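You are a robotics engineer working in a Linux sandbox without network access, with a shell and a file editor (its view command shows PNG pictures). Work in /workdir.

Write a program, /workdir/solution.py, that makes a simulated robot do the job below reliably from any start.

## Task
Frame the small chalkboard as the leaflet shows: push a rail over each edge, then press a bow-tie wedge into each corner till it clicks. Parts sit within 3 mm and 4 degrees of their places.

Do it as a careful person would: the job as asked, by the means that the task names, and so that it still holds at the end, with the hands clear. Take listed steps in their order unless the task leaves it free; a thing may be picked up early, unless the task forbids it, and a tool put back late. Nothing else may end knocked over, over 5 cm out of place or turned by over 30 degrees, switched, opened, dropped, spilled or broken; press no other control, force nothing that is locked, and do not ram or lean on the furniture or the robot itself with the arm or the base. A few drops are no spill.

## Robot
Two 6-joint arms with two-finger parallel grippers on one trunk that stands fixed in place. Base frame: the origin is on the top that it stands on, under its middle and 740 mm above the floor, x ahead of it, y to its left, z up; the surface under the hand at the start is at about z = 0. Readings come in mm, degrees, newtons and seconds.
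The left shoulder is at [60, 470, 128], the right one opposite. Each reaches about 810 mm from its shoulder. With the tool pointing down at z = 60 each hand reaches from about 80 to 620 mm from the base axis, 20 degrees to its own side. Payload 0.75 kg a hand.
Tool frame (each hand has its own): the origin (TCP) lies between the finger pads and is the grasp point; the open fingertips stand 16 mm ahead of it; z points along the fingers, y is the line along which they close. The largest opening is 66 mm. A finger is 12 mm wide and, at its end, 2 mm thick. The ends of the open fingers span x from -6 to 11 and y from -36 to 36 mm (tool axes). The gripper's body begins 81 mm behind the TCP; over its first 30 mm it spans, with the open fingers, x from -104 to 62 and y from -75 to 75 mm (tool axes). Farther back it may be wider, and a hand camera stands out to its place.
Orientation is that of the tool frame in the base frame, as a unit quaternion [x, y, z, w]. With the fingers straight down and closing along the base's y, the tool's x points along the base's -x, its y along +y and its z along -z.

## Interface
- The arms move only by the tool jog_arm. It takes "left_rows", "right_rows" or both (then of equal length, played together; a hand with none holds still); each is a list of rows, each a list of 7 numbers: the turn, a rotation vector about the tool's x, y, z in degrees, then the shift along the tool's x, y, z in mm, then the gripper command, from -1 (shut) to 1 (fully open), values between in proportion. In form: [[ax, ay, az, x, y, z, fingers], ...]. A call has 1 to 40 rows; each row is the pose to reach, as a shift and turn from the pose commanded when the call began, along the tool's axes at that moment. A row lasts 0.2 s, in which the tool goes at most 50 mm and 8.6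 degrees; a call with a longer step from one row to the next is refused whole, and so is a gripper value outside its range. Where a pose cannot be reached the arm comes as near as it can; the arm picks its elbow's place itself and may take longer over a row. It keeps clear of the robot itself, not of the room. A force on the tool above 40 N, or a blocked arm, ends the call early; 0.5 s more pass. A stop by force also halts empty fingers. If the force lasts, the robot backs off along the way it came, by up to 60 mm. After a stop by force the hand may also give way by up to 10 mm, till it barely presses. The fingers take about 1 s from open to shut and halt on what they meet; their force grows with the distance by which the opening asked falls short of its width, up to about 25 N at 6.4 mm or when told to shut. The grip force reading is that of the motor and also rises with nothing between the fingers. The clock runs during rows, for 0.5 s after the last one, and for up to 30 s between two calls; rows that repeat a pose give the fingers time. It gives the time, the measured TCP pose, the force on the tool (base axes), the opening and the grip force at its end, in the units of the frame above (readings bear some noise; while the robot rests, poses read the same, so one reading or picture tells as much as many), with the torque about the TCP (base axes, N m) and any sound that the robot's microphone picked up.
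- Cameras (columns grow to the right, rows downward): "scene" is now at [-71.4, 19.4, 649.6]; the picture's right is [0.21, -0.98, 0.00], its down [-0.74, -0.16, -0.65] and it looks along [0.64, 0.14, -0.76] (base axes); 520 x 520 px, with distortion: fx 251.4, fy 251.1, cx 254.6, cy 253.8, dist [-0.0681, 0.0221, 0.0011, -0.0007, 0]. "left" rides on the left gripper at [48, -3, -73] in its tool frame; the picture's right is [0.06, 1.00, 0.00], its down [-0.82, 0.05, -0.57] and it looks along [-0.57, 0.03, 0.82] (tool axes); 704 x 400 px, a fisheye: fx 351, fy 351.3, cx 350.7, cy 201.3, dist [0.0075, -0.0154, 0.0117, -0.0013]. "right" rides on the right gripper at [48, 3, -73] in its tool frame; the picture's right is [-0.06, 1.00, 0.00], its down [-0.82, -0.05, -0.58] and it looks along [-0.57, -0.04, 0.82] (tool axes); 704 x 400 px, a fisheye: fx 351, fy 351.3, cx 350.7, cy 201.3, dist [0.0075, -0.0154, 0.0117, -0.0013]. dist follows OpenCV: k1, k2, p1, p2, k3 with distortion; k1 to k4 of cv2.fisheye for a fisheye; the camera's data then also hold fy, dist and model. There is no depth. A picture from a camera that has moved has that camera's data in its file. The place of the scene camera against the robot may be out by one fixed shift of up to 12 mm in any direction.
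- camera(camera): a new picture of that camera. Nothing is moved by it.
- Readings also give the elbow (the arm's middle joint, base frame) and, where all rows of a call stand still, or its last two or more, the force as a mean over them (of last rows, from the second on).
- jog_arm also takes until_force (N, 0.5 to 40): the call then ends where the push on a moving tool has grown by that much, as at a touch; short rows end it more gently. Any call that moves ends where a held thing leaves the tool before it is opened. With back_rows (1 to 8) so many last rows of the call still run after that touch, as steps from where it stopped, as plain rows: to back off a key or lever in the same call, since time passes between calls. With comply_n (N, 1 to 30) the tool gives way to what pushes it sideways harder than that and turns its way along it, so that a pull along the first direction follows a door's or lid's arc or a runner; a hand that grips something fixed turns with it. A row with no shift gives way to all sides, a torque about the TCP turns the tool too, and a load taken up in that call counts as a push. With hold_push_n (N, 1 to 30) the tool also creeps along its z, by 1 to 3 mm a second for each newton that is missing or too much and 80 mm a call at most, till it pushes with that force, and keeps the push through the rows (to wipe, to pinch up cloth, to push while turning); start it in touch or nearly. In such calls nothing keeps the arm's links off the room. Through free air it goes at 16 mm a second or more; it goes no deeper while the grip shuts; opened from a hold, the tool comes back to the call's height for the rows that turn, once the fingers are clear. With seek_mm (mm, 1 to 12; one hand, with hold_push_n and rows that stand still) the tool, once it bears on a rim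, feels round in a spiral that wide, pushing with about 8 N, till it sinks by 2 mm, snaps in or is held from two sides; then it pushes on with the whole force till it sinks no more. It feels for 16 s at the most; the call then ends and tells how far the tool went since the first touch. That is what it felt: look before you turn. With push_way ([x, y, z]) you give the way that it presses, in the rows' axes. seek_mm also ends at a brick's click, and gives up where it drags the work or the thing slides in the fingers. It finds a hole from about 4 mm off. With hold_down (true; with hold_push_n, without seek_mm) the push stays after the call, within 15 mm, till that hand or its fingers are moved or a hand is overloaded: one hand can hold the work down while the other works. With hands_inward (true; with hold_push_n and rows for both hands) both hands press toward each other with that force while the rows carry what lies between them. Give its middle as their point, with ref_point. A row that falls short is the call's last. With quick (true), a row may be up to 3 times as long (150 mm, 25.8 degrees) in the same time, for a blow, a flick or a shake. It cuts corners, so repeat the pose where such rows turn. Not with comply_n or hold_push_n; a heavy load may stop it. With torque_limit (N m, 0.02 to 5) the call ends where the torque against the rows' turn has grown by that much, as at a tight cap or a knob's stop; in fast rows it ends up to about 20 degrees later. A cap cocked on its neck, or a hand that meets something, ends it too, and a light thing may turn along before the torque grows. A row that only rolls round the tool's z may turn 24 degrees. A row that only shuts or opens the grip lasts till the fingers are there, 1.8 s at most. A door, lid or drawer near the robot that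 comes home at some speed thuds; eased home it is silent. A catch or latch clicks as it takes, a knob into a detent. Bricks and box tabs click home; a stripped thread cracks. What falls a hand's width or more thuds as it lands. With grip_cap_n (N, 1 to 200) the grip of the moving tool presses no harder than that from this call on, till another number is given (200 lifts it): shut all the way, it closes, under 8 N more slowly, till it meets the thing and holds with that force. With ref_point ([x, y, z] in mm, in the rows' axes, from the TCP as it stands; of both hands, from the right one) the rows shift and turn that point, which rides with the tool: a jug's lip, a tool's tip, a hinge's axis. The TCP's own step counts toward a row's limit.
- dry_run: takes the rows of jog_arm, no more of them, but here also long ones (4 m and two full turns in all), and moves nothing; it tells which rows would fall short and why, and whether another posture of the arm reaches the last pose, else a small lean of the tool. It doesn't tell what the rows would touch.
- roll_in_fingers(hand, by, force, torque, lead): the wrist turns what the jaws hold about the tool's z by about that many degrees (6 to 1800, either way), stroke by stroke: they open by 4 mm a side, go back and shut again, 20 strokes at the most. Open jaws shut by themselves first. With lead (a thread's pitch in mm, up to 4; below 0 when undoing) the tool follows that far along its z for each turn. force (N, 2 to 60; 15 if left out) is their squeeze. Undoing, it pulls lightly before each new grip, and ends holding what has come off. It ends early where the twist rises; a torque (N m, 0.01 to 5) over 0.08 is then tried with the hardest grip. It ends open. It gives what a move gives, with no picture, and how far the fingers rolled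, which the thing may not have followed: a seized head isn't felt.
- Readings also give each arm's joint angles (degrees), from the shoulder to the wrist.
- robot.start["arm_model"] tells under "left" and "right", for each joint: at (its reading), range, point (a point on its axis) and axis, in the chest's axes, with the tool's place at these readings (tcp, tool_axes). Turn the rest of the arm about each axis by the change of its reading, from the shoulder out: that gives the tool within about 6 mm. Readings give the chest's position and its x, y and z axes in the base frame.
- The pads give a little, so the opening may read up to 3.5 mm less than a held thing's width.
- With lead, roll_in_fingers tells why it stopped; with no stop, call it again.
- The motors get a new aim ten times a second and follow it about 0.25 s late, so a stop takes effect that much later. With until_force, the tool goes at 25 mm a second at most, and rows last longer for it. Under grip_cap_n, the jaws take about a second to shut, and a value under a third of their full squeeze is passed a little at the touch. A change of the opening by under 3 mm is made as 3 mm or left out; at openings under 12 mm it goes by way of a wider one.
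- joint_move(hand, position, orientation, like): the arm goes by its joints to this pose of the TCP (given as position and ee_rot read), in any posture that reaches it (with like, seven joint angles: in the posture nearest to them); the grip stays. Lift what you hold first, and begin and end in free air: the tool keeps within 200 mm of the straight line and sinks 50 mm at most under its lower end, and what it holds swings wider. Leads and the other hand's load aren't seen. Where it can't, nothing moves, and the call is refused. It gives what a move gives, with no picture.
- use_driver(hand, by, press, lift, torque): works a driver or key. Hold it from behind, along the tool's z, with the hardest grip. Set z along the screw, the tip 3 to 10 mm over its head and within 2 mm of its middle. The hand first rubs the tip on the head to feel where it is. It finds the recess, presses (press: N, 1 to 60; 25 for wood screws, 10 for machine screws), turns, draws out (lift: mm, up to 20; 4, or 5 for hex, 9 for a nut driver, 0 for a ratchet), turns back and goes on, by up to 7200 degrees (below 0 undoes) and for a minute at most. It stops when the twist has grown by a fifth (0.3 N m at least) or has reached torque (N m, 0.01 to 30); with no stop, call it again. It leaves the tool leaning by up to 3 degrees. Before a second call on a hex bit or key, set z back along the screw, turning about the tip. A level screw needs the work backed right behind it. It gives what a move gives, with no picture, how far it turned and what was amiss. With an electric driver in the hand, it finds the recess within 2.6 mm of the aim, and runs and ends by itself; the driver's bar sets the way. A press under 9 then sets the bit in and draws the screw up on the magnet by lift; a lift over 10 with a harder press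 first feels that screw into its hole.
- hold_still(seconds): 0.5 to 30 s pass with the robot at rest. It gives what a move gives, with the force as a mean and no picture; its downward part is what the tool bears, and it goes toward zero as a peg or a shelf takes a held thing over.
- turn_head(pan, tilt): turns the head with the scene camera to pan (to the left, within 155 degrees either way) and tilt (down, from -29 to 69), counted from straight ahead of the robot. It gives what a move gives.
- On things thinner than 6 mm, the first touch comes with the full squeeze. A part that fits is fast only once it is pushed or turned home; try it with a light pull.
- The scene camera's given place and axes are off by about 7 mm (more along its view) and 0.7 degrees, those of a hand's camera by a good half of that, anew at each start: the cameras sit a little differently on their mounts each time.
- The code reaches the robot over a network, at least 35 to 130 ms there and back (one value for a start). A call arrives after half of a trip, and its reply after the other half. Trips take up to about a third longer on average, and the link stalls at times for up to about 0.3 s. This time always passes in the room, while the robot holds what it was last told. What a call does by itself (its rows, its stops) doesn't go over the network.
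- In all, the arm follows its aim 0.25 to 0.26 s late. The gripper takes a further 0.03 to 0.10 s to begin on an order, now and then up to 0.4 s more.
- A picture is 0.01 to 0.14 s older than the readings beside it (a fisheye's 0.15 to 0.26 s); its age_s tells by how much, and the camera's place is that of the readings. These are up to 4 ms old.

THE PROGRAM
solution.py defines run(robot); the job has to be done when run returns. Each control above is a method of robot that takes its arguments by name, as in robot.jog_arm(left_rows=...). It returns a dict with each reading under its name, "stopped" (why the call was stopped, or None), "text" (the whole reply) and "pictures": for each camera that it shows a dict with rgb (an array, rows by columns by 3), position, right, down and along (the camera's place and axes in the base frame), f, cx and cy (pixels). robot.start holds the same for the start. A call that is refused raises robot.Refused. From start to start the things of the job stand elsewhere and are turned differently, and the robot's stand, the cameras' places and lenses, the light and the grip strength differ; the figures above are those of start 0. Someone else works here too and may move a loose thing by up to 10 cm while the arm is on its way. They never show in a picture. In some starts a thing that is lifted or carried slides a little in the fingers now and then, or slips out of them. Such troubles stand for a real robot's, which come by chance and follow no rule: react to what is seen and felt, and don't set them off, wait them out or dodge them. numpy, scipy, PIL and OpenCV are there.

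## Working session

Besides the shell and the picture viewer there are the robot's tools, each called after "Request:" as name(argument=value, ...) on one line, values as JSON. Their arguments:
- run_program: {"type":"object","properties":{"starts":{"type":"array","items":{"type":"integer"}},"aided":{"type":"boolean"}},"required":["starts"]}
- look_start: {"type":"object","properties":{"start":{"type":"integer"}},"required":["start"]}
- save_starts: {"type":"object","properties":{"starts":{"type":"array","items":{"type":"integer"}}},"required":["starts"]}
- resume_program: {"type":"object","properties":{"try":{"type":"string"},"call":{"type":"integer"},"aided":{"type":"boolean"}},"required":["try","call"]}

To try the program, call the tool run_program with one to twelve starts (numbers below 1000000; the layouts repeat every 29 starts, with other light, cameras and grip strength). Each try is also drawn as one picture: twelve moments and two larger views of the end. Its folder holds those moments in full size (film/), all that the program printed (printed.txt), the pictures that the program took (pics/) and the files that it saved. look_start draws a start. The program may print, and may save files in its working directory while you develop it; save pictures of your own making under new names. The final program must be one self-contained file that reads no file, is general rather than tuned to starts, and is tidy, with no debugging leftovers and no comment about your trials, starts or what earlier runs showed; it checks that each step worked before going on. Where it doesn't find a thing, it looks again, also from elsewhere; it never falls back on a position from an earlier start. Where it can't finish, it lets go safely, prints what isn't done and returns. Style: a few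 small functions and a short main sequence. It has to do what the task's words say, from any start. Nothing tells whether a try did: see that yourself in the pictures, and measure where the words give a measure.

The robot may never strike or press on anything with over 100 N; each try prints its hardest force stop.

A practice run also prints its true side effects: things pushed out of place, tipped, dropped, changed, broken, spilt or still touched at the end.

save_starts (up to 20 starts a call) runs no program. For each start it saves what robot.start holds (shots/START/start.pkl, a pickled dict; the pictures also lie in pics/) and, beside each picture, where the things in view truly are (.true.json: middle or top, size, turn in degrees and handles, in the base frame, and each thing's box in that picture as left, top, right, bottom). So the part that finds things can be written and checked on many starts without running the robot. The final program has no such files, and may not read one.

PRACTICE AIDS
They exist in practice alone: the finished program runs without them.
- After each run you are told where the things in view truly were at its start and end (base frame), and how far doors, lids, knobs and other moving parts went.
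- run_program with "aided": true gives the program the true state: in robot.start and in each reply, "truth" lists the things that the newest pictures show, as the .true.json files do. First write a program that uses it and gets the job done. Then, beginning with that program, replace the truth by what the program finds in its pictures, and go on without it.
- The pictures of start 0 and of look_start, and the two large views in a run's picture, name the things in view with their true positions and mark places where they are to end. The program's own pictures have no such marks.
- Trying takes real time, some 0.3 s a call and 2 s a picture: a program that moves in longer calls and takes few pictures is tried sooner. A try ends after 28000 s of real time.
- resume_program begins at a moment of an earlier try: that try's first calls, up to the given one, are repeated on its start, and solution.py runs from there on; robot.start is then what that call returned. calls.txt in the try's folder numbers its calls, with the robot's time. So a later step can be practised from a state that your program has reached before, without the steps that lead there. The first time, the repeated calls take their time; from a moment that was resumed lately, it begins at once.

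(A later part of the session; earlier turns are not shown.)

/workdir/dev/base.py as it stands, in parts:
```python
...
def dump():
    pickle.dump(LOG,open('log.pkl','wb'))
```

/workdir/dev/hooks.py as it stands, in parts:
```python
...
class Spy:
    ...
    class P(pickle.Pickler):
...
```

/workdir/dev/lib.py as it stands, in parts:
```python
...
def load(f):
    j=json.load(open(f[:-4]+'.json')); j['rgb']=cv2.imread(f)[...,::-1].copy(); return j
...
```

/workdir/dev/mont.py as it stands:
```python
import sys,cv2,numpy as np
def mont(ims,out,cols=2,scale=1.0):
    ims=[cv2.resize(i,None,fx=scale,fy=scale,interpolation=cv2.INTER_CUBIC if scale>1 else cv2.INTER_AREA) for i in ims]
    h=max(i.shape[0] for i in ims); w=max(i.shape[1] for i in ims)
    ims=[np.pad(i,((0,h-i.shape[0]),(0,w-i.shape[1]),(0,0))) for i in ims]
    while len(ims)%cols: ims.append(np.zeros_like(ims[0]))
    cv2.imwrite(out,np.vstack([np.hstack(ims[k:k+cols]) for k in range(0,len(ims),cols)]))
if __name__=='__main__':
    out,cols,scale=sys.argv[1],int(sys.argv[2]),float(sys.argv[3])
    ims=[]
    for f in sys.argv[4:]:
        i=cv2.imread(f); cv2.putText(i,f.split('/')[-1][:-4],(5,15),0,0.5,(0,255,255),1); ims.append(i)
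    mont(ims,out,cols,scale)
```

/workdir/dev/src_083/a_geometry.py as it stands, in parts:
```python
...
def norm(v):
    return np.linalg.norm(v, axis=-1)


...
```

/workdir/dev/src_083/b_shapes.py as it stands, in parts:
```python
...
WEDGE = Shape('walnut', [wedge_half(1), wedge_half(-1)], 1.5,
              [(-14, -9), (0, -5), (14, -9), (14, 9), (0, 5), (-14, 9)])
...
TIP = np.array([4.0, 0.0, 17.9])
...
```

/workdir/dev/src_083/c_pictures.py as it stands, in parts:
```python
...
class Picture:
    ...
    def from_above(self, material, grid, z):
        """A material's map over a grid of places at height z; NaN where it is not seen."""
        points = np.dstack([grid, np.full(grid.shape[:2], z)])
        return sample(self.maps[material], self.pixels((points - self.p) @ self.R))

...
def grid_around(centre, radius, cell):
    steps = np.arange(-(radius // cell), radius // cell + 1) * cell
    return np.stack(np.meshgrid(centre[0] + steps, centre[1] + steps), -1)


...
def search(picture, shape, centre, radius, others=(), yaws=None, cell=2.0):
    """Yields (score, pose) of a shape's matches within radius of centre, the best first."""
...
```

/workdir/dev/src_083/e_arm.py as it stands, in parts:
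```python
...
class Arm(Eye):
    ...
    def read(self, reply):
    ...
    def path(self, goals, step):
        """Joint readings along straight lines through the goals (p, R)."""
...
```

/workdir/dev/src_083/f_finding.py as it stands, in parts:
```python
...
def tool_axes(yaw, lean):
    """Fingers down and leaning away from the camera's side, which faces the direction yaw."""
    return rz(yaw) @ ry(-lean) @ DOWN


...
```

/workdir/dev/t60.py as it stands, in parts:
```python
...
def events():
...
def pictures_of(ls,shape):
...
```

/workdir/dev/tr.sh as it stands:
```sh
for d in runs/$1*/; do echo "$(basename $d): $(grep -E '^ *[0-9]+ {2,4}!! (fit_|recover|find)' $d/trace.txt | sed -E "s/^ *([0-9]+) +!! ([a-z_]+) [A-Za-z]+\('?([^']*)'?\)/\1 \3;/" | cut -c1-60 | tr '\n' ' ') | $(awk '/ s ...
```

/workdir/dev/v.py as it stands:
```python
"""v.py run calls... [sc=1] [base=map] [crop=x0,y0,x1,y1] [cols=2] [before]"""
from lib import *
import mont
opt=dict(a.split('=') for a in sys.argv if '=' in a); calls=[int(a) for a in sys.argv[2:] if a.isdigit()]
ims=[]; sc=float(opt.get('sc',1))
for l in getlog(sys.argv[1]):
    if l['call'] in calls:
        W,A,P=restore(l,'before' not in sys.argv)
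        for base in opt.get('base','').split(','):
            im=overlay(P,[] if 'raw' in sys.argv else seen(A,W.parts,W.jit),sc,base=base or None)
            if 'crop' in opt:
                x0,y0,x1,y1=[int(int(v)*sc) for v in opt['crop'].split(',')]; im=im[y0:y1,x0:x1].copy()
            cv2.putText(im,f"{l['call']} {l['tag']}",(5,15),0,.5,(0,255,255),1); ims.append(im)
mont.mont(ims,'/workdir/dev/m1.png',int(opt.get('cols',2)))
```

```bash
cd /workdir; bash dev/tr.sh 084 2>&1 | cut -c1-520; grep -n -E 'SNAP' runs/084_start170/trace.txt; awk '$1>=440 && $1<=600' runs/084_start170/trace.txt | grep -v -E 'lined up|\. bow' | cut -c1-240 | head -100
```

```text
084_start159: 157 a part slipped out of the fingers; 234 a part slipped out of the fingers; 470 the rails do not meet in a corner;  |  [1.5] 3.3* [0.6] -1.4 [0.5] 4.6* [0.0] 1.6* [0.0] 3.5*
084_start160:  |  [0.0] -0.1 0.3 -0.0 4.0* [0.4] 5.1* [0.4] 3.8* [0.4] -4.4 [-0.1] 3.9*
084_start161: 110 a part is not where it was; 197 a part slipped out of the fingers; 525 the rails do not meet in a corner; 707 the fingers met something beside a part; 934 a wedge does not go into its socket;  |  [-0.5] 4.2* [1.1] -1.0 [0.5] 5.4* [2.4] -1.1 -2.1 [0.2] -0.2 -0.6 -0.5 -1.4 [1.8] 1.2* [-0.1] 1.6*
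084_start162: 107 a part slipped out of the fingers; 442 a part is not where it was; 448 a part is not where it was;  |  [-0.3] 5.1* [0.7] [-0.0] 2.3 [0.2] 2.6* [0.8] 4.3* [0.4] -1.3 4.4*
084_start163: 652 a part slipped out of the fingers;  |  [0.3] 4.5* [0.4] -0.8 [0.6] 5.2* [-0.4] 4.0* [-0.4] 4.0*
084_start164:  |  [-0.6] 4.3* [0.3] 4.5* [1.2] 1.6* [0.2] 3.3*
084_start165:  |  [1.4] 2.5* [1.5] 2.8* [-0.2] 1.7* [-7.6] [-3.1] [-4.6] 4.2*
084_start166: 71 a part is not where it was;  |  [1.8] 2.2* [0.9] 4.2* [-0.6] 4.8* [-0.3] 3.3*
084_start167:  |  [0.5] 2.6* [1.1] -0.9 3.4* [0.1] 3.8* [-0.3] 4.0*
084_start168:  |  [0.3] 3.4* [0.1] 4.6* [-0.1] 4.0* [-0.2] 5.2*
084_start169:  |  [-1.0] 5.7* [0.0] 5.2* [0.3] 4.7* [-0.1] 4.7*
084_start170: 239 a part is not where it was; 571 the rails do not meet in a corner; 600 the fingers missed a part; 620 the fingers missed a part; 640 the fingers missed a part; 661 the fingers missed a part; 683 the fingers missed a part; 703 the fingers missed a part; 724 the fingers missed a part; 746 the fingers missed a part; 769 the fingers missed a part; 789 the fingers missed a part; 810 the fingers missed a part;  |  [1.0] 2.4* [1.4] -0.1 -1.9 -0.0 -2.9 -0.2 -3.3
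9: 24  SNAP 24
107:125  SNAP 125
157:182  SNAP 182
203:231  SNAP 231
270:290  SNAP 290
333:397  SNAP 397
452       -> -0.11 0.1s
453      . move True z 90.6 miss [-0.21  1.35 -8.11] [ 0.69  0.39 -0.02] F [ 6.5 -6.8  0.3]
453      carry left [449.73  37.43  45.53] 22
455        load [0.9  0.94 0.62] [-0.04 -0.05 -0.17  0.01 -1.42 -0.04] w 26.8
455         gaps [-1.75  0.08  0.96] [ 0.2   0.18 -0.33] [-2.39 -0.29  0.06] [-0.23  1.54 -0.7 ] share 1.00
456      . move True z 51.7 miss [1.43 0.22 2.86] [-0.09 -0.12  0.27] F [ 2.  -2.   0.3]
456      sink left [ 3.51 -0.04 20.9 ] [450.81  36.36  19.2 ] 4
474       -> -1.86 0.1s
475      . move True z 92.1 miss [ 0.33 -0.52 -7.55] [ 0.5   0.44 -0.13] F [ 6.1 -8.8  1. ]
475      carry left [450.28  36.83  45.53] 22
477        load [0.93 0.94 0.88] [-0.01 -0.04 -0.03  0.02 -0.85 -0.05] w 26.8
477         gaps [-2.23 -0.05  1.27] [-0.07  0.23 -0.68] [-3.49  0.11  0.11] [-0.24  1.54 -0.7 ] share 1.00
478      . move True z 51.5 miss [ 0.08 -0.02  0.49] [-0.17 -0.37 -0.09] F [-2.2  2.7 -0.8]
478      sink left [ 3.45 -0.02 20.67] [450.75  35.81  19.2 ] 4
497       -> -0.03 0.1s
498      . move True z 90.0 miss [-0.07  0.05  0.35] [-0.27 -0.02  0.02] F [ 6.2 -7.5  0.9]
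498      carry left [450.82  35.7   45.4 ] 22
500        load [0.9  0.88 1.  ] [ 0.01  0.02  0.16  0.02  0.37 -0.04] w 26.8
500         gaps [-2.8   0.45  1.07] [ 0.04  0.12 -0.36] [-3.79  0.01 -0.02] [-0.23  1.55 -0.7 ] share 1.00
501      . move True z 51.3 miss [ 1.13 -1.36  7.07] [-0.6  -0.57  0.01] F [-5.4  6.9 -1.6]
502      . move True z 51.3 miss [ 0.21 -0.01  3.6 ] [-0.08 -0.15  0.06] F [-2.3  4.1 -1.3]
502      sink left [ 3.44  0.02 20.54] [451.85  34.57  19.2 ] 4
518       -> -2.85 0.1s
519      . move True z 92.7 miss [ 0.31  0.14 -0.78] [0.28 0.01 0.13] F [ 4.  -4.2  1.6]
519      carry left [450.81  35.56  45.44] 22
522        load [0.88 0.85 1.  ] [-0.02  0.02 -0.02  0.01  0.13 -0.03] w 26.8
522         gaps [-3.32  1.03  0.78] [-0.04 -0.92  0.09] [-2.98 -0.52 -0.18] [-0.23  1.55 -0.7 ] share 1.00
523      . move True z 51.0 miss [1.22 0.26 1.76] [-0.13 -0.32  0.14] F [ 0.8 -1.9 -1. ]
523      sink left [ 3.43  0.03 20.31] [449.74  36.81  19.2 ] 4
545       -> -0.17 0.1s
546      . move True z 89.8 miss [ 0.16 -0.47  2.58] [-0.21 -0.3   0.04] F [ 2.1 -2.5  0.8]
546      carry left [450.43  36.1   45.5 ] 22
548        load [0.93 0.91 1.  ] [-0.01  0.    0.1   0.03  0.52 -0.07] w 26.8
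548         gaps [-3.01  1.96  0.55] [-0.31 -0.13  0.19] [-2.66 -0.08 -0.04] [-0.23  1.55 -0.7 ] share 1.00
549      . move True z 50.9 miss [ 0.76 -0.79  1.04] [-0.14 -0.15  0.14] F [-5.5  7.6 -2. ]
549      sink left [ 3.45  0.01 20.22] [451.54  34.68  19.2 ] 4
567       -> -3.28 0.1s
568      . move True z 92.8 miss [ 0.65 -1.25  8.53] [-0.71 -0.52 -0.14] F [-1.5  2.5  0.9]
568      carry left [449.94  36.2   45.69] 22
571        load [0.93 0.91 1.  ] [-0.01  0.02  0.17  0.01  0.85 -0.04] w 26.8
571         gaps [-3.41  1.26  0.85] [-0.45 -1.95  0.09] [-2.32 -0.69 -0.24] [-0.23  1.55 -0.7 ] share 1.00
571      !! insert Trouble('the rails do not meet in a corner')
571    !! fit_wedge Trouble('the rails do not meet in a corner')
571  let_go right
571  let_go left
574    set_down left [536.92 486.07  20.47] y67l9s-0
575      . move True z 47.5 miss [-1.39 -1.85 -3.62] [-0.57  0.38  0.16] F [-2.4  0.3 -0.7]
576      . move True z 47.5 miss [ 0.58 -1.06 -1.79] [-0.39 -0.06  0.03] F [ 3.1 -0.6 -1.8]
577      . move True z 19.5 miss [-1.27 -0.1   2.58] [-0.16  0.01  0.27] F [-0.8 -1.4 14.1]
577      release left
581  recover 
581    locate left W[535.61 485.78 156.98] [535.61 485.78 156.98]
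585      measure False [0.1 0.  0. ]  B[357.89 127.06   0.64] jit 0.00 0.00
588      measure False [0. 0. 0.]  B[357.89 127.06   0.64] jit 0.00 0.00
591      measure False [0. 0. 0.]  B[357.89 127.06   0.64] jit 0.00 0.00
591     -> ([[-0.98, 0.19, -0.03], [-0.15, -0.67, 0.72], [0.11, 0.72, 0.69]], array([586.38, 563.95,   0.06])) 1.7s
591    lay_flat left W[535.61 485.78 156.98] y9l-6s46 [586.38 563.95   0.06]
595      grasp left [588.58 564.57  19.97] y95l32s6 28
596        . move True z 40.0 miss [ 0.08  0.71 -3.72] [-0.05  0.38 -0.06] F [-0.5  0.  -1.6]
597        . move True z 20.0 miss [0.04 0.63 2.47] [ 0.02 -0.25  0.25] F [ 2.2 -0.4  2. ]
598        . move True z 20.0 miss [0.06 0.42 1.5 ] [-0.1  -0.16  0.2 ] F [-0.4 -0.3  1.4]
600        !! grasp Trouble('the fingers missed a part')
600      !! lay_flat Trouble('the fingers missed a part')
600    !! recover Trouble('the fingers missed a part')
600  let_go right
600  let_go left
```

View /workdir/runs/084_start170/film.png

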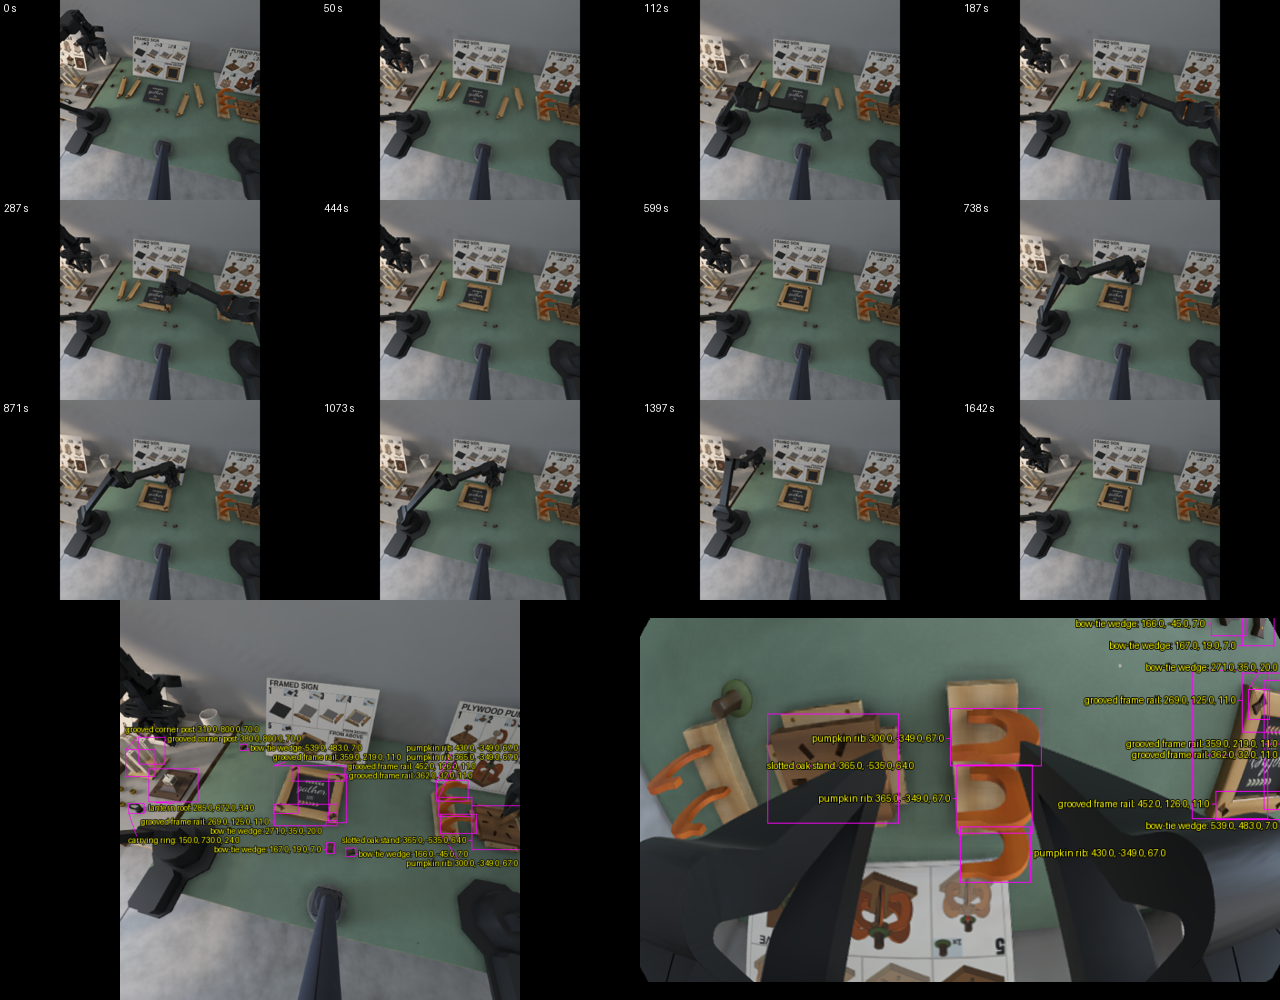

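```bash
cd /workdir/dev; python v.py 84/170 585 588 591 cols=2 base=,walnut raw; cd ..; awk '$1>=395 && $1<=453' runs/084_start170/trace.txt | grep -v -E '\. move' | cut -c1-330 | head -50; grep -A3 -E ' locate ' runs/084_start170/trace.txt | grep -c . ; grep -E -- '-> \(\[\[' runs/084_start170/trace.txt | sed 's/.*array//' | tr '\n' ' '
```

```text
395        #  ['heard: snap']
395      . bow [0.8 -1.0 34.1] F1 [1.1 -1.5 30.4] F1 [0.8 -0.9 26.8] F-1 [0.9 -1.0 26.7] F3 [1.0 -1.3 26.6] F6 [1.1 -1.5 26.5] F7 [1.2 -1.5 26.2] F8 [1.3 -1.6 26.1] F12 [1.6 -1.9 26.0] F17 [1.6 -2.0 26.0] F17 [1.7 -2.3 25.7] F16 [1.7 -2.1 25.2] F21 n 15
397  SNAP 397
397  fit_wedge  0
397    close_corner  0
401         gaps [-1.87  0.55  0.68] [ 0.04 -0.7   0.04] [-1.19 -0.78 -0.02] [-0.27  1.54 -0.7 ] share 1.00
401    survey 
404      board 0.67 [9. 3.] -0.6
404     -> B[358.05 127.29   0.64] R[265.17 127.25 -88.67] R[360.23  34.65   0.65] R[450.72 128.15  90.61] R[ 356.35  219.4  -179.36] W[268.97  36.54 -44.21] W[534. 482. 168.] W[165.79  19.87  -0.56] W[165.68 -44.84 119.55] 0.7s
404    fetch  W[534. 482. 168.] ([449.94  37.9   45.63] [449.94  37.9  225.63]) 16 (left)
404      easiest <22> W[534. 482. 168.] 16 14
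406       -> (left [-0.   -1.35 23.69]y-90l10s0 [449.94  37.9   45.63]) 0.0s
408      look left W[534. 482. 168.]
409        measure True [0.92 1.   0.84]  W[536.29 485.61 156.18] jit 0.07 0.01
409       -> True 0.2s
409      grasp left [536.83 486.84  23.69] y66l10s0 28 3
415      load [0.85 1.   0.  ] [-1.37  0.04  0.5  -0.   -0.01  0.01] w 26.8
415    insert left 0 [449.94  37.9   45.63]
415      carry left [449.94  37.9   45.63] 22
417        load [0.9  0.94 0.5 ] [ 0.01 -0.06  0.22  0.02 -0.07 -0.06] w 26.8
417         gaps [-1.83  0.89  0.64] [-0.08 -0.64 -0.01] [-0.93 -0.48  0.06] [-0.25  1.54 -0.7 ] share 1.00
418      sink left [ 3.73 -0.06 21.35] [453.07  41.17  20.6 ] 0
420        . lined up 2 [0.2 0.8 31.4]
429        . bow [0.5 0.9 29.3] F-0 [0.7 0.8 28.9] F2 [0.1 0.9 24.5] F-0 [0.2 0.8 24.3] F2 [0.3 0.8 21.2] F1 [0.6 0.6 20.7] F1 [0.8 0.6 20.5] F4 [0.9 0.4 20.6] F3 [1.0 0.4 20.5] F8 n 9
430       -> -0.00 0.0s
431      carry left [449.57  37.6   45.69] 22
433        load [0.78 0.76 0.62] [ 0.   -0.03  0.05  0.01 -1.   -0.03] w 26.8
433         gaps [-1.28  0.28  0.91] [-0.01 -0.24 -0.2 ] [-1.5  -0.57 -0.  ] [-0.24  1.54 -0.7 ] share 1.00
434      sink left [ 3.65 -0.01 21.24] [450.28  36.93  19.2 ] 4
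436        . lined up 2 [0.4 0.0 34.1]
438        . lined up 1 [-0.4 -0.2 27.0]
451        . bow [-0.2 0.3 25.9] F2 [0.3 -0.2 24.9] F2 [-0.1 -0.2 21.5] F2 [0.2 0.1 19.3] F0 [0.2 0.1 19.2] F7 s[1.1 -1.0 19.2] F4 [0.7 -0.4 19.2] F3 [0.7 -0.5 19.1] F5 [0.7 -0.5 19.0] F13 s[1.2 -0.8 19.1] F6 [1.1 -0.8 19.1] F11 s[1.2 -0.9 19.1] F15 n 14
452       -> -0.11 0.1s
453      carry left [449.73  37.43  45.53] 22
54
([586.38, 563.95,   0.06])) 1.7s ([587.85, 573.11,  10.91])) 1.8s ([587.2 , 562.98,   1.38])) 2.2s ([587.54, 562.54,   1.63])) 1.8s ([589.82, 563.88,   0.05])) 1.8s ([585.72, 574.17,  10.08])) 1.8s ([588.22, 563.12,   0.98])) 1.8s ([588.35, 563.8 ,   0.62])) 1.8s ([587.83, 564.04,   0.03])) 1.8s ([588.74, 563.49,   1.29])) 1.8s ([587.27, 573.89,  10.17])) 1.8s 
```

View /workdir/dev/m1.png

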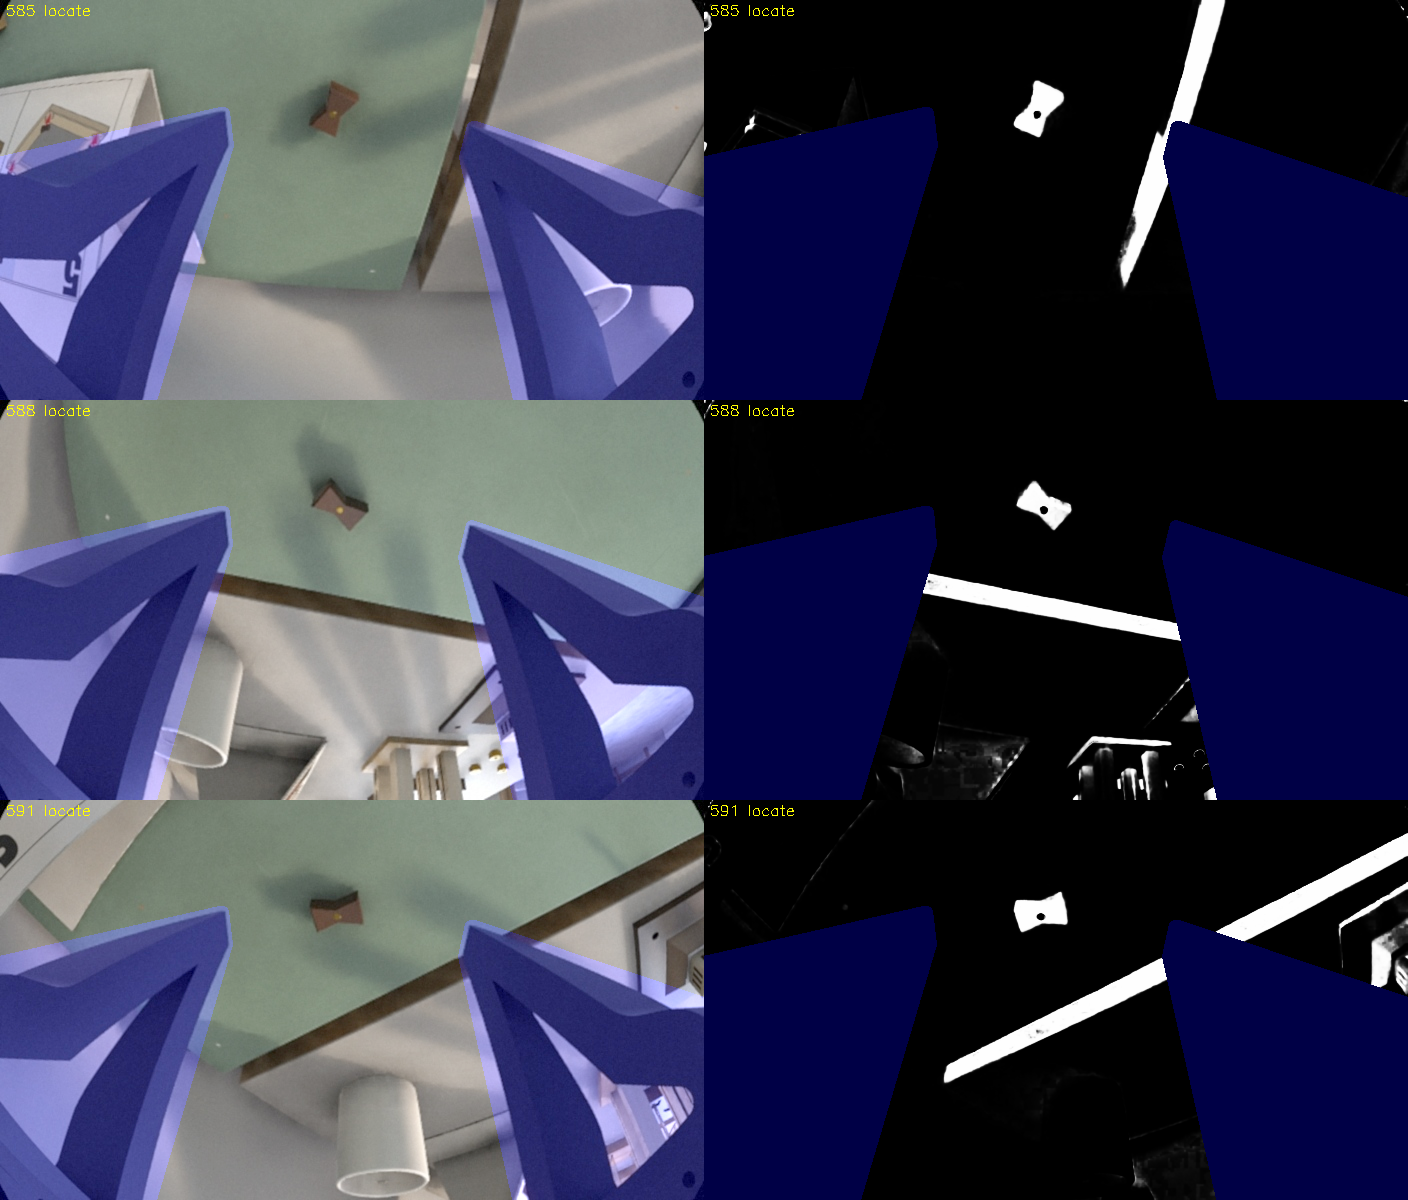

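```bash
cd /workdir/dev; grep -l locates.pkl *.py | grep -v snap; for f in $(grep -l locates.pkl *.py | grep -v snap | head -3); do echo "== $f"; cat $f | cut -c1-220; done; nproc; head -20 ../src/a_geometry.py
```

```text
t60.py
t61.py
== t60.py
from lib import *
import re
def events():
    for d in sorted(glob.glob('/workdir/runs/0[3-9]*_start*')):
        if not os.path.exists(d+'/trace.txt') or not os.path.exists(d+'/log.pkl'): continue
        T=open(d+'/trace.txt').read()
        ev=re.findall(r'^\s*(\d+)\s+locate (\w+) ([RW])\[([^\]]*)\]',T,re.M)
        if not ev: continue
        L=None
        for k,(call,arm,sh,pose) in enumerate(ev):
            if L is None: L=[l for l in pickle.load(open(d+'/log.pkl','rb')) if l['tag']=='locate']
            end=int(ev[k+1][0]) if k+1<len(ev) else 1e9
            ls=[l for l in L if int(call)<l['call']<=end and l['arm']==arm][-3:]
            yield d.split('/')[-1],int(call),sh,np.array(pose.split(),float),ls
def pictures_of(ls,shape):
    out=[]
    for l in ls:
        l['data']['rgb']=cv2.imdecode(l['data']['png'],1)[...,::-1].copy()
        W,A,P=restore(l,True)
        for o in W.parts:
            if o.shape is shape: P.hide((o.points()-P.p)@P.R,2)
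        out.append(P)
    return W,out
if __name__=='__main__':
    E=[e for e in events()]
    pickle.dump(E,open('locates.pkl','wb'))
    print(len(E),sum(e[2]=='R' for e in E))
    for run,call,sh,pose,ls in E:
        if sh!='R' or len(ls)<2: continue
        W,Ps=pictures_of(ls,RAIL)
        r=match_freely(RAIL,Ps,on_mat(pose,15))
        line=[]
        for P in Ps:
            s,p=next(search(P,RAIL,pose,140,cell=2))
            x,_,share,least=fit(P,lambda x:[(RAIL,P.R.T@rz(x[2]),P.R.T@(on_mat(x)-P.p))],p,np.diag([16,16,9.]),16)
            line.append('%.2f %s %.2f %.2f'%(s,x.round(),share,least))
        print(run,call,r and (r[0][2].round(2),r[1].round()),*line,sep=' | ')
== t61.py
from t60 import *
import time
for run,call,sh,pose,ls in pickle.load(open('locates.pkl','rb')):
    if sh!=sys.argv[1] or len(ls)<2: continue
    S=SH[sh]; W,Ps=pictures_of(ls,S); t0=time.time()
    r=match_freely(S,Ps,on_mat(pose,15))
    if not r: print(run,call,None); continue
    R=right_way_up(S,Ps,*r); v=[]
    if sh=='R':
      for M in (R,R@ry(180)):
        for P in Ps:
            if M[:,2]@(P.p-r[1])>.3*norm(P.p-r[1]): pockets_seen(P,M,r[1]); v.append('%.2f'%sys.modules['lib'].LAST[3])
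        v.append('|')
    T=open(f'/workdir/runs/{run}/trace.txt').read(); m=re.search(r'^\s*%d\s+locate.*?-> (.*?)\n'%call,T,re.M|re.S).group(1)
    m=re.search(r'\], (\[[^\]]*\])\], array\((\[[^\]]*\])',m)
    print(run,call,R[2].round(2),(r[1]-R@S.middle).round(),*v,'was',m and m.group(1),m and m.group(2),'%.1fs'%(time.time()-t0))
2
"""Frames the chalkboard: four rails over its edges, then a wedge into each corner.

The head camera finds the parts. Each hand camera calibrates its arm on the board and
measures every part again before and after it is touched. The left hand assembles; the
right hand only brings over what the left cannot reach. Units: mm, degrees, newtons.
"""
import contextlib
import copy
import itertools
import random

import cv2
import numpy as np
from scipy.linalg import block_diag
from scipy.ndimage import (distance_transform_edt, gaussian_filter1d, grey_closing, map_coordinates, maximum_filter,
                           white_tophat)
from scipy.spatial import ConvexHull
from scipy.spatial.transform import Rotation
```

```bash
cd /workdir/dev; cat > t110.py <<'E'
from t60 import *
if not os.path.exists('locates2.pkl'):
    pickle.dump([e for e in events() if int(e[0][:3])>=48],open('locates2.pkl','wb'))
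E=pickle.load(open('locates2.pkl','rb'))
def blobs(Ps,centre):
    grid=grid_around(centre,150,2)
    return grid,{z:np.mean([np.nan_to_num(P.from_above('walnut',grid,z)) for P in Ps],0) for z in (8,16,24,32)}
ring=np.float32(abs(norm(grid_around((0,0),36,2))-30)<6); ring/=ring.sum()
out=[]
for run,call,sh,pose,ls in E:
    if sh!='W' or len(ls)<2: continue
    try: W,Ps=pictures_of(ls,WEDGE)
    except Exception as e: print(run,call,'err',repr(e)[:40]); continue
    T=open(f'/workdir/runs/{run}/trace.txt').read(); m=re.search(r'^\s*%d\s+locate \w+ W\[[^\]]*\] \[([^\]]*)\]'%call,T,re.M)
    c=np.array(m.group(1).split(),float) if m else pose
    grid,B=blobs(Ps,c); out.append((run,call,c,np.float32(grid),{z:np.float16(b) for z,b in B.items()}))
pickle.dump(out,open('blobs.pkl','wb')); print(len(out))
E
time python t110.py 2>&1 | tail -5
cat > t111.py <<'E'
from lib import *
D=pickle.load(open('blobs.pkl','rb'))
ring=np.float32(abs(norm(grid_around((0,0),36,2))-30)<6); ring/=ring.sum()
def best(grid,B,c,k,d):
    inside=(abs(grid-c[:2])<=110.1).all(-1)
    S={z:np.where(inside,cv2.blur(np.float32(b),(7,7))-k*cv2.filter2D(np.float32(b),-1,ring)-d*norm(grid-c[:2]),-9) for z,b in B.items()}
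    z=max(S,key=lambda z:S[z].max()); i=S[z].argmax()
    return grid.reshape(-1,2)[i],z,S[z].max(),cv2.blur(np.float32(B[z]),(7,7)).ravel()[i],cv2.filter2D(np.float32(B[z]),-1,ring).ravel()[i]
n=0;rs=[]
for run,call,c,grid,B in D:
    a=best(grid,B,c,0,0); b=best(grid,B,c,2,.002)
    rs.append((b[3],b[4],norm(b[0]-c[:2])))
    if norm(a[0]-b[0])>8: print(run,call,c[:2].round(),'old',a[0].round(),a[1],'%.2f %.2f %.2f'%a[2:],'new',b[0].round(),b[1],'%.2f %.2f %.2f'%b[2:])
rs=np.array(rs); print(len(rs)); print(np.percentile(rs[rs[:,0]>.5],[0,10,50,90,100],axis=0))
E
python t111.py
```

```text
225
055_start27 307 [276.  35.] old [296.  59.] 32 0.94 0.94 0.11 new [280.  55.] 32 0.69 0.92 0.09
055_start27 512 [457. 211.] old [451. 219.] 24 0.97 0.97 0.11 new [461. 209.] 24 0.78 0.96 0.08
055_start27 813 [456. 210.] old [456. 214.] 24 0.96 0.96 0.10 new [466. 206.] 24 0.77 0.94 0.08
055_start27 1126 [198. -13.] old [194.  -7.] 8 0.87 0.87 0.01 new [200. -19.] 8 0.85 0.87 0.00
055_start27 1337 [197. -11.] old [195.  -5.] 8 0.88 0.88 0.00 new [201. -17.] 8 0.86 0.88 0.00
055_start27 1391 [197. -12.] old [195.  -6.] 8 0.86 0.86 0.01 new [201. -18.] 8 0.84 0.86 0.00
055_start27 1497 [199. -14.] old [197.  -6.] 8 0.87 0.87 0.00 new [203. -18.] 8 0.85 0.86 0.00
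058_start56 399 [400. 530.] old [320. 570.] 8 1.00 1.00 0.20 new [388. 532.] 8 0.62 0.82 0.08
058_start56 504 [287.  31.] old [279.  41.] 24 0.94 0.94 0.11 new [287.  29.] 24 0.75 0.93 0.09
058_start56 804 [462. 218.] old [456. 222.] 24 0.95 0.95 0.08 new [466. 214.] 24 0.79 0.94 0.07
060_start45 404 [198. -43.] old [194. -47.] 8 0.93 0.93 0.00 new [198. -39.] 8 0.92 0.93 0.00
060_start45 919 [446. 216.] old [446. 220.] 24 0.96 0.96 0.09 new [454. 212.] 24 0.78 0.95 0.07
060_start45 1101 [450. 216.] old [448. 218.] 24 0.96 0.96 0.10 new [458. 210.] 24 0.77 0.94 0.08
064_start36 931 [198. -43.] old [206. -41.] 8 0.91 0.91 0.01 new [190. -41.] 8 0.88 0.90 0.00
064_start38 826 [200. -44.] old [208. -44.] 8 0.86 0.86 0.00 new [194. -44.] 8 0.84 0.86 0.00
064_start46 431 [516. -73.] old [594.  37.] 32 0.37 0.37 0.11 new [454.  11.] 8 0.05 0.31 0.03
064_start46 1366 [268. 221.] old [272. 217.] 16 0.93 0.93 0.11 new [264. 213.] 24 0.71 0.91 0.09
064_start46 1386 [268. 221.] old [272. 217.] 16 0.94 0.94 0.12 new [264. 213.] 24 0.71 0.90 0.09
064_start48 154 [373. 248.] old [381. 250.] 8 0.93 0.93 0.01 new [367. 250.] 8 0.90 0.92 0.00
065_start54 448 [269.  39.] old [263.  39.] 24 0.97 0.97 0.12 new [273.  31.] 24 0.74 0.93 0.09
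066_start58 651 [451. 218.] old [451. 222.] 24 0.95 0.95 0.11 new [461. 214.] 24 0.76 0.94 0.08
066_start69 502 [456. 214.] old [446. 220.] 24 0.98 0.98 0.14 new [458. 212.] 24 0.77 0.93 0.07
067_start74 277 [270.  34.] old [270.  58.] 24 0.95 0.95 0.15 new [276.  46.] 24 0.76 0.93 0.07
067_start74 300 [278.  51.] old [270.  55.] 24 0.95 0.95 0.14 new [274.  45.] 24 0.78 0.94 0.07
072_start106 610 [346. 214.] old [344. 220.] 24 0.96 0.96 0.11 new [356. 212.] 24 0.75 0.93 0.08
072_start110 512 [452.  38.] old [452.  52.] 24 0.88 0.88 0.06 new [452.  40.] 8 0.77 0.87 0.05
072_start110 540 [197.  52.] old [191.  44.] 8 0.92 0.92 0.01 new [191.  58.] 8 0.89 0.91 0.00
072_start110 727 [446. 220.] old [504. 168.] 24 0.58 0.58 0.07 new [518. 254.] 32 0.31 0.53 0.03
074_start110 681 [446. 220.] old [504. 166.] 24 0.58 0.58 0.08 new [518. 254.] 32 0.32 0.54 0.03
074_start110 692 [357. 130.] old [337.  84.] 16 0.99 0.99 0.11 new [349.  90.] 16 0.72 0.98 0.09
076_start124 820 [199. -42.] old [209. -46.] 8 0.94 0.94 0.01 new [193. -46.] 8 0.91 0.93 0.00
082_start122 151 [300.  44.] old [190.  60.] 8 0.40 0.40 0.06 new [198.  62.] 16 0.07 0.39 0.05
082_start122 162 [266. 129.] old [218. 135.] 8 0.43 0.43 0.17 new [214. 149.] 32 0.10 0.41 0.10
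082_start122 174 [300.  44.] old [190.  96.] 8 0.29 0.29 0.06 new [300.  44.] 8 0.00 0.01 0.00
082_start122 184 [266. 129.] old [290. 227.] 32 0.57 0.57 0.13 new [218. 131.] 32 0.17 0.44 0.08
082_start143 498 [200.  51.] old [210.  51.] 8 0.93 0.93 0.02 new [194.  53.] 8 0.91 0.93 0.00
083_start143 742 [198. -12.] old [204.  -4.] 8 0.91 0.91 0.01 new [198. -18.] 8 0.88 0.91 0.01
083_start148 1232 [198. -12.] old [208. -16.] 8 0.90 0.90 0.01 new [192. -16.] 8 0.86 0.88 0.00
084_start163 681 [196. -44.] old [198. -38.] 8 0.95 0.95 0.00 new [194. -46.] 8 0.94 0.95 0.00
084_start170 581 [536. 486.] old [580. 568.] 8 1.00 1.00 0.15 new [530. 488.] 8 0.92 0.94 0.01
084_start170 602 [536. 486.] old [580. 566.] 8 1.00 1.00 0.16 new [530. 488.] 8 0.91 0.94 0.01
084_start170 622 [536. 486.] old [586. 568.] 8 0.99 0.99 0.15 new [530. 488.] 8 0.92 0.95 0.01
084_start170 642 [536. 486.] old [582. 566.] 8 1.00 1.00 0.15 new [530. 488.] 8 0.92 0.94 0.01
084_start170 663 [536. 486.] old [580. 566.] 8 1.00 1.00 0.16 new [530. 488.] 8 0.91 0.94 0.01
084_start170 685 [536. 486.] old [582. 568.] 8 1.00 1.00 0.16 new [530. 488.] 8 0.91 0.94 0.01
084_start170 705 [536. 486.] old [582. 566.] 8 1.00 1.00 0.15 new [530. 488.] 8 0.91 0.94 0.01
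084_start170 726 [536. 486.] old [582. 566.] 8 1.00 1.00 0.15 new [530. 488.] 8 0.91 0.94 0.01
084_start170 748 [536. 486.] old [582. 566.] 8 0.99 0.99 0.15 new [530. 488.] 8 0.90 0.93 0.01
084_start170 771 [536. 486.] old [582. 566.] 8 0.99 0.99 0.15 new [530. 488.] 8 0.91 0.94 0.01
084_start170 791 [536. 486.] old [582. 566.] 8 0.99 0.99 0.15 new [530. 488.] 8 0.91 0.94 0.01
225
[[  0.52   0.     0.  ]
 [  0.85   0.     4.33]
 [  0.92   0.     7.21]
 [  0.96   0.08  21.3 ]
 [  0.99   0.14 103.73]]
real	0m47.264s
user	0m45.182s
sys	0m1.445s
```

```bash
cd /workdir/dev; awk '$1>=409 && $1<=415' ../runs/084_start170/trace.txt | cut -c1-200; cat > t112.py <<'E'
from lib import *
import re
rows=[]
for d in sorted(glob.glob('/workdir/runs/08[2-9]_start*')):
    if not os.path.exists(d+'/trace.txt'): continue
    lean=None;cur=None;lastmiss=None;ing=False
    for l in open(d+'/trace.txt'):
        m=re.search(r'grasp left \[([^\]]*)\] y(-?\d+)l(-?\d+)s',l)
        if m: lean=int(m.group(3)); ing=True
        m=re.search(r'\. move \w+ z [\d.]+ miss \[([^\]]*)\]',l)
        if m and ing: lastmiss=float(m.group(1).split()[2])
        if ' load ' in l: ing=False
        if re.search(r'\d+ +insert left',l): cur=dict(run=d[-12:],call=int(l.split()[0]),lean=lean,miss=lastmiss,s=[]); rows.append(cur)
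        m=re.search(r'sink left \[([^\]]*)\] \[([^\]]*)\] (\d)',l)
        if m:
            t=np.array(m.group(1).split(),float); M=tool_axes(0,lean); pro=-(M@(t-TIP))[2]-5*abs(M[2,0]); pend=(pro,int(m.group(3)),float(m.group(2).split()[2]))
        elif cur and 'pend' in dir() and pend and re.search(r'-> -?\d',l):
            cur['s'].append((*pend,float(l.split()[2]))); pend=None
pickle.dump(rows,open('ins.pkl','wb'))
for r in sorted([r for r in rows if r['s']],key=lambda r:r['s'][-1][0]):
    n=sum(s[1]>0 for s in r['s'])
    if n>1 or r['s'][-1][0]<3.6: print(r['run'],r['call'],'lean',r['lean'],'miss %.1f'%r['miss'],'pro %.1f..%.1f'%(r['s'][0][0],r['s'][-1][0]),' '.join(('[%.1f]' if s[1]==0 else '%.1f')%(s[2]-s[3]) for s in r['s']))
P=np.array([(r['s'][0][0],r['miss'],sum(s[1]>0 for s in r['s'])) for r in rows if r['s']]); print(len(P)); print(np.percentile(P,[0,5,25,50,75,95,100],axis=0))
E
python t112.py
```

```text
409        measure True [0.92 1.   0.84]  W[536.29 485.61 156.18] jit 0.07 0.01
409       -> True 0.2s
409      grasp left [536.83 486.84  23.69] y66l10s0 28 3
410        . move True z 43.7 miss [-1.14 -0.66 -1.67] [-0.3   0.27 -0.16] F [-1.   0.5 -0.7]
411        . move True z 23.7 miss [-0.25 -0.45 -1.16] [-0.31  0.19  0.36] F [ 0.4 -0.9  2. ]
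415      load [0.85 1.   0.  ] [-1.37  0.04  0.5  -0.   -0.01  0.01] w 26.8
415    insert left 0 [449.94  37.9   45.63]
415      carry left [449.94  37.9   45.63] 22
084_start161 731 lean 0 miss -1.9 pro 1.1..-0.5 [19.6] 19.3 20.3 [21.8] 20.7 21.1 20.9 21.8
084_start170 415 lean 10 miss -1.2 pro 2.5..1.3 [20.6] 19.3 21.1 19.2 22.1 19.4 22.5
083_start148 621 lean 0 miss -2.1 pro 2.4..1.7 [21.2] 19.2 19.2 21.9 19.4 21.8 20.6 22.1
084_start161 1120 lean 0 miss -0.9 pro 2.2..1.9 [22.1] 19.1
083_start151 757 lean 0 miss -0.8 pro 2.4..2.2 [22.4] 19.8
084_start159 652 lean 0 miss -1.3 pro 2.7..2.4 [22.0] 18.9
083_start150 805 lean 0 miss -1.2 pro 2.6..2.5 [21.1] 17.9
084_start161 997 lean 0 miss -0.7 pro 2.7..2.5 [20.2] 17.6
084_start165 486 lean -10 miss -3.1 pro 2.4..2.6 [22.2] 19.1
084_start162 607 lean 10 miss -1.4 pro 2.7..2.6 [21.8] 17.8
082_start131 703 lean 0 miss -0.5 pro 2.9..2.8 [22.2] 18.8
084_start164 536 lean 0 miss -0.4 pro 3.1..2.9 [20.8] 17.8
083_start148 501 lean 0 miss -1.2 pro 3.4..3.0 [20.7] 17.6
083_start154 324 lean 0 miss -1.4 pro 3.1..3.1 [22.5] 18.2
082_start131 390 lean 20 miss -1.4 pro 3.2..3.1 [21.0] 17.7
084_start167 351 lean 0 miss -1.1 pro 3.4..3.2 [21.5] 17.5
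083_start143 627 lean 0 miss -0.1 pro 2.1..3.3 [20.9] 21.5 23.9 22.1
083_start156 677 lean 0 miss -1.1 pro 3.2..3.4 [21.6] 21.3 22.1 21.1 22.0
083_start148 1262 lean 0 miss -0.2 pro 3.3..3.4 [21.9] 17.6
084_start166 673 lean 0 miss -1.1 pro 3.6..3.6 [22.3] 17.6
083_start152 553 lean -10 miss -0.5 pro 3.7..3.6 [21.4] 18.0
082_start141 437 lean 10 miss 1.2 pro 4.4..3.9 [21.0] 20.7 16.5
083_start156 893 lean 0 miss -0.3 pro 4.2..4.4 [21.7] 21.0 17.4
083_start153 433 lean 10 miss -0.9 pro 4.6..4.5 [22.5] 21.8 16.9
083_start150 255 lean 20 miss -0.2 pro 5.0..4.8 [22.0] 21.8 21.7 21.9 21.9 21.9 22.1 21.9
082_start122 413 lean 0 miss -0.4 pro 4.8..4.8 [23.1] 21.9 22.2
083_start153 685 lean 0 miss -0.6 pro 5.0..4.9 [22.4] 22.1 22.4 21.9
084_start167 455 lean 0 miss 0.3 pro 5.9..4.9 [20.9] 20.4 16.1
082_start131 254 lean -20 miss 0.4 pro 5.2..4.9 [22.6] 22.1 17.7
082_start143 673 lean 10 miss 0.5 pro 3.1..5.1 [20.0] 19.8 14.2
084_start160 247 lean -10 miss -0.1 pro 4.7..5.2 [22.0] 20.7 20.3 20.6 16.5
083_start153 869 lean 0 miss -0.2 pro 5.0..5.3 [22.3] 21.6 22.4 20.8 17.2
084_start162 900 lean 0 miss 0.7 pro 5.8..5.4 [21.6] 21.5 15.8
084_start163 412 lean 30 miss -1.0 pro 3.3..6.0 [21.6] 21.1 [21.4] 14.9
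084_start160 685 lean 0 miss -0.6 pro 3.8..6.4 [21.6] 24.6 [22.1] 16.8
083_start143 789 lean 0 miss 1.0 pro 8.3..7.8 [20.3] 19.0 20.7 19.5 18.6 16.3
082_start122 784 lean -20 miss -0.3 pro 7.7..7.9 [19.8] 19.1 18.7 14.2
082_start143 282 lean 0 miss 0.5 pro 6.2..9.0 [23.9] 23.1 22.3 21.6 18.9
083_start158 585 lean 0 miss 0.5 pro 5.5..9.6 [22.3] 25.7 [22.6] 16.1
083_start149 271 lean 0 miss 0.8 pro 5.2..9.7 [25.9] [22.0] 20.8 15.1
083_start148 870 lean 0 miss -1.4 pro 2.4..10.6 [21.3] 19.3 19.3 30.1 [25.5] [21.9] 18.8
135
[[ 0.26 -3.06  1.  ]
 [ 2.43 -1.45  1.  ]
 [ 4.14 -0.67  1.  ]
 [ 5.1  -0.15  1.  ]
 [ 5.85  0.39  1.  ]
 [ 8.04  1.3   4.  ]
 [ 8.88  2.4   7.  ]]
```

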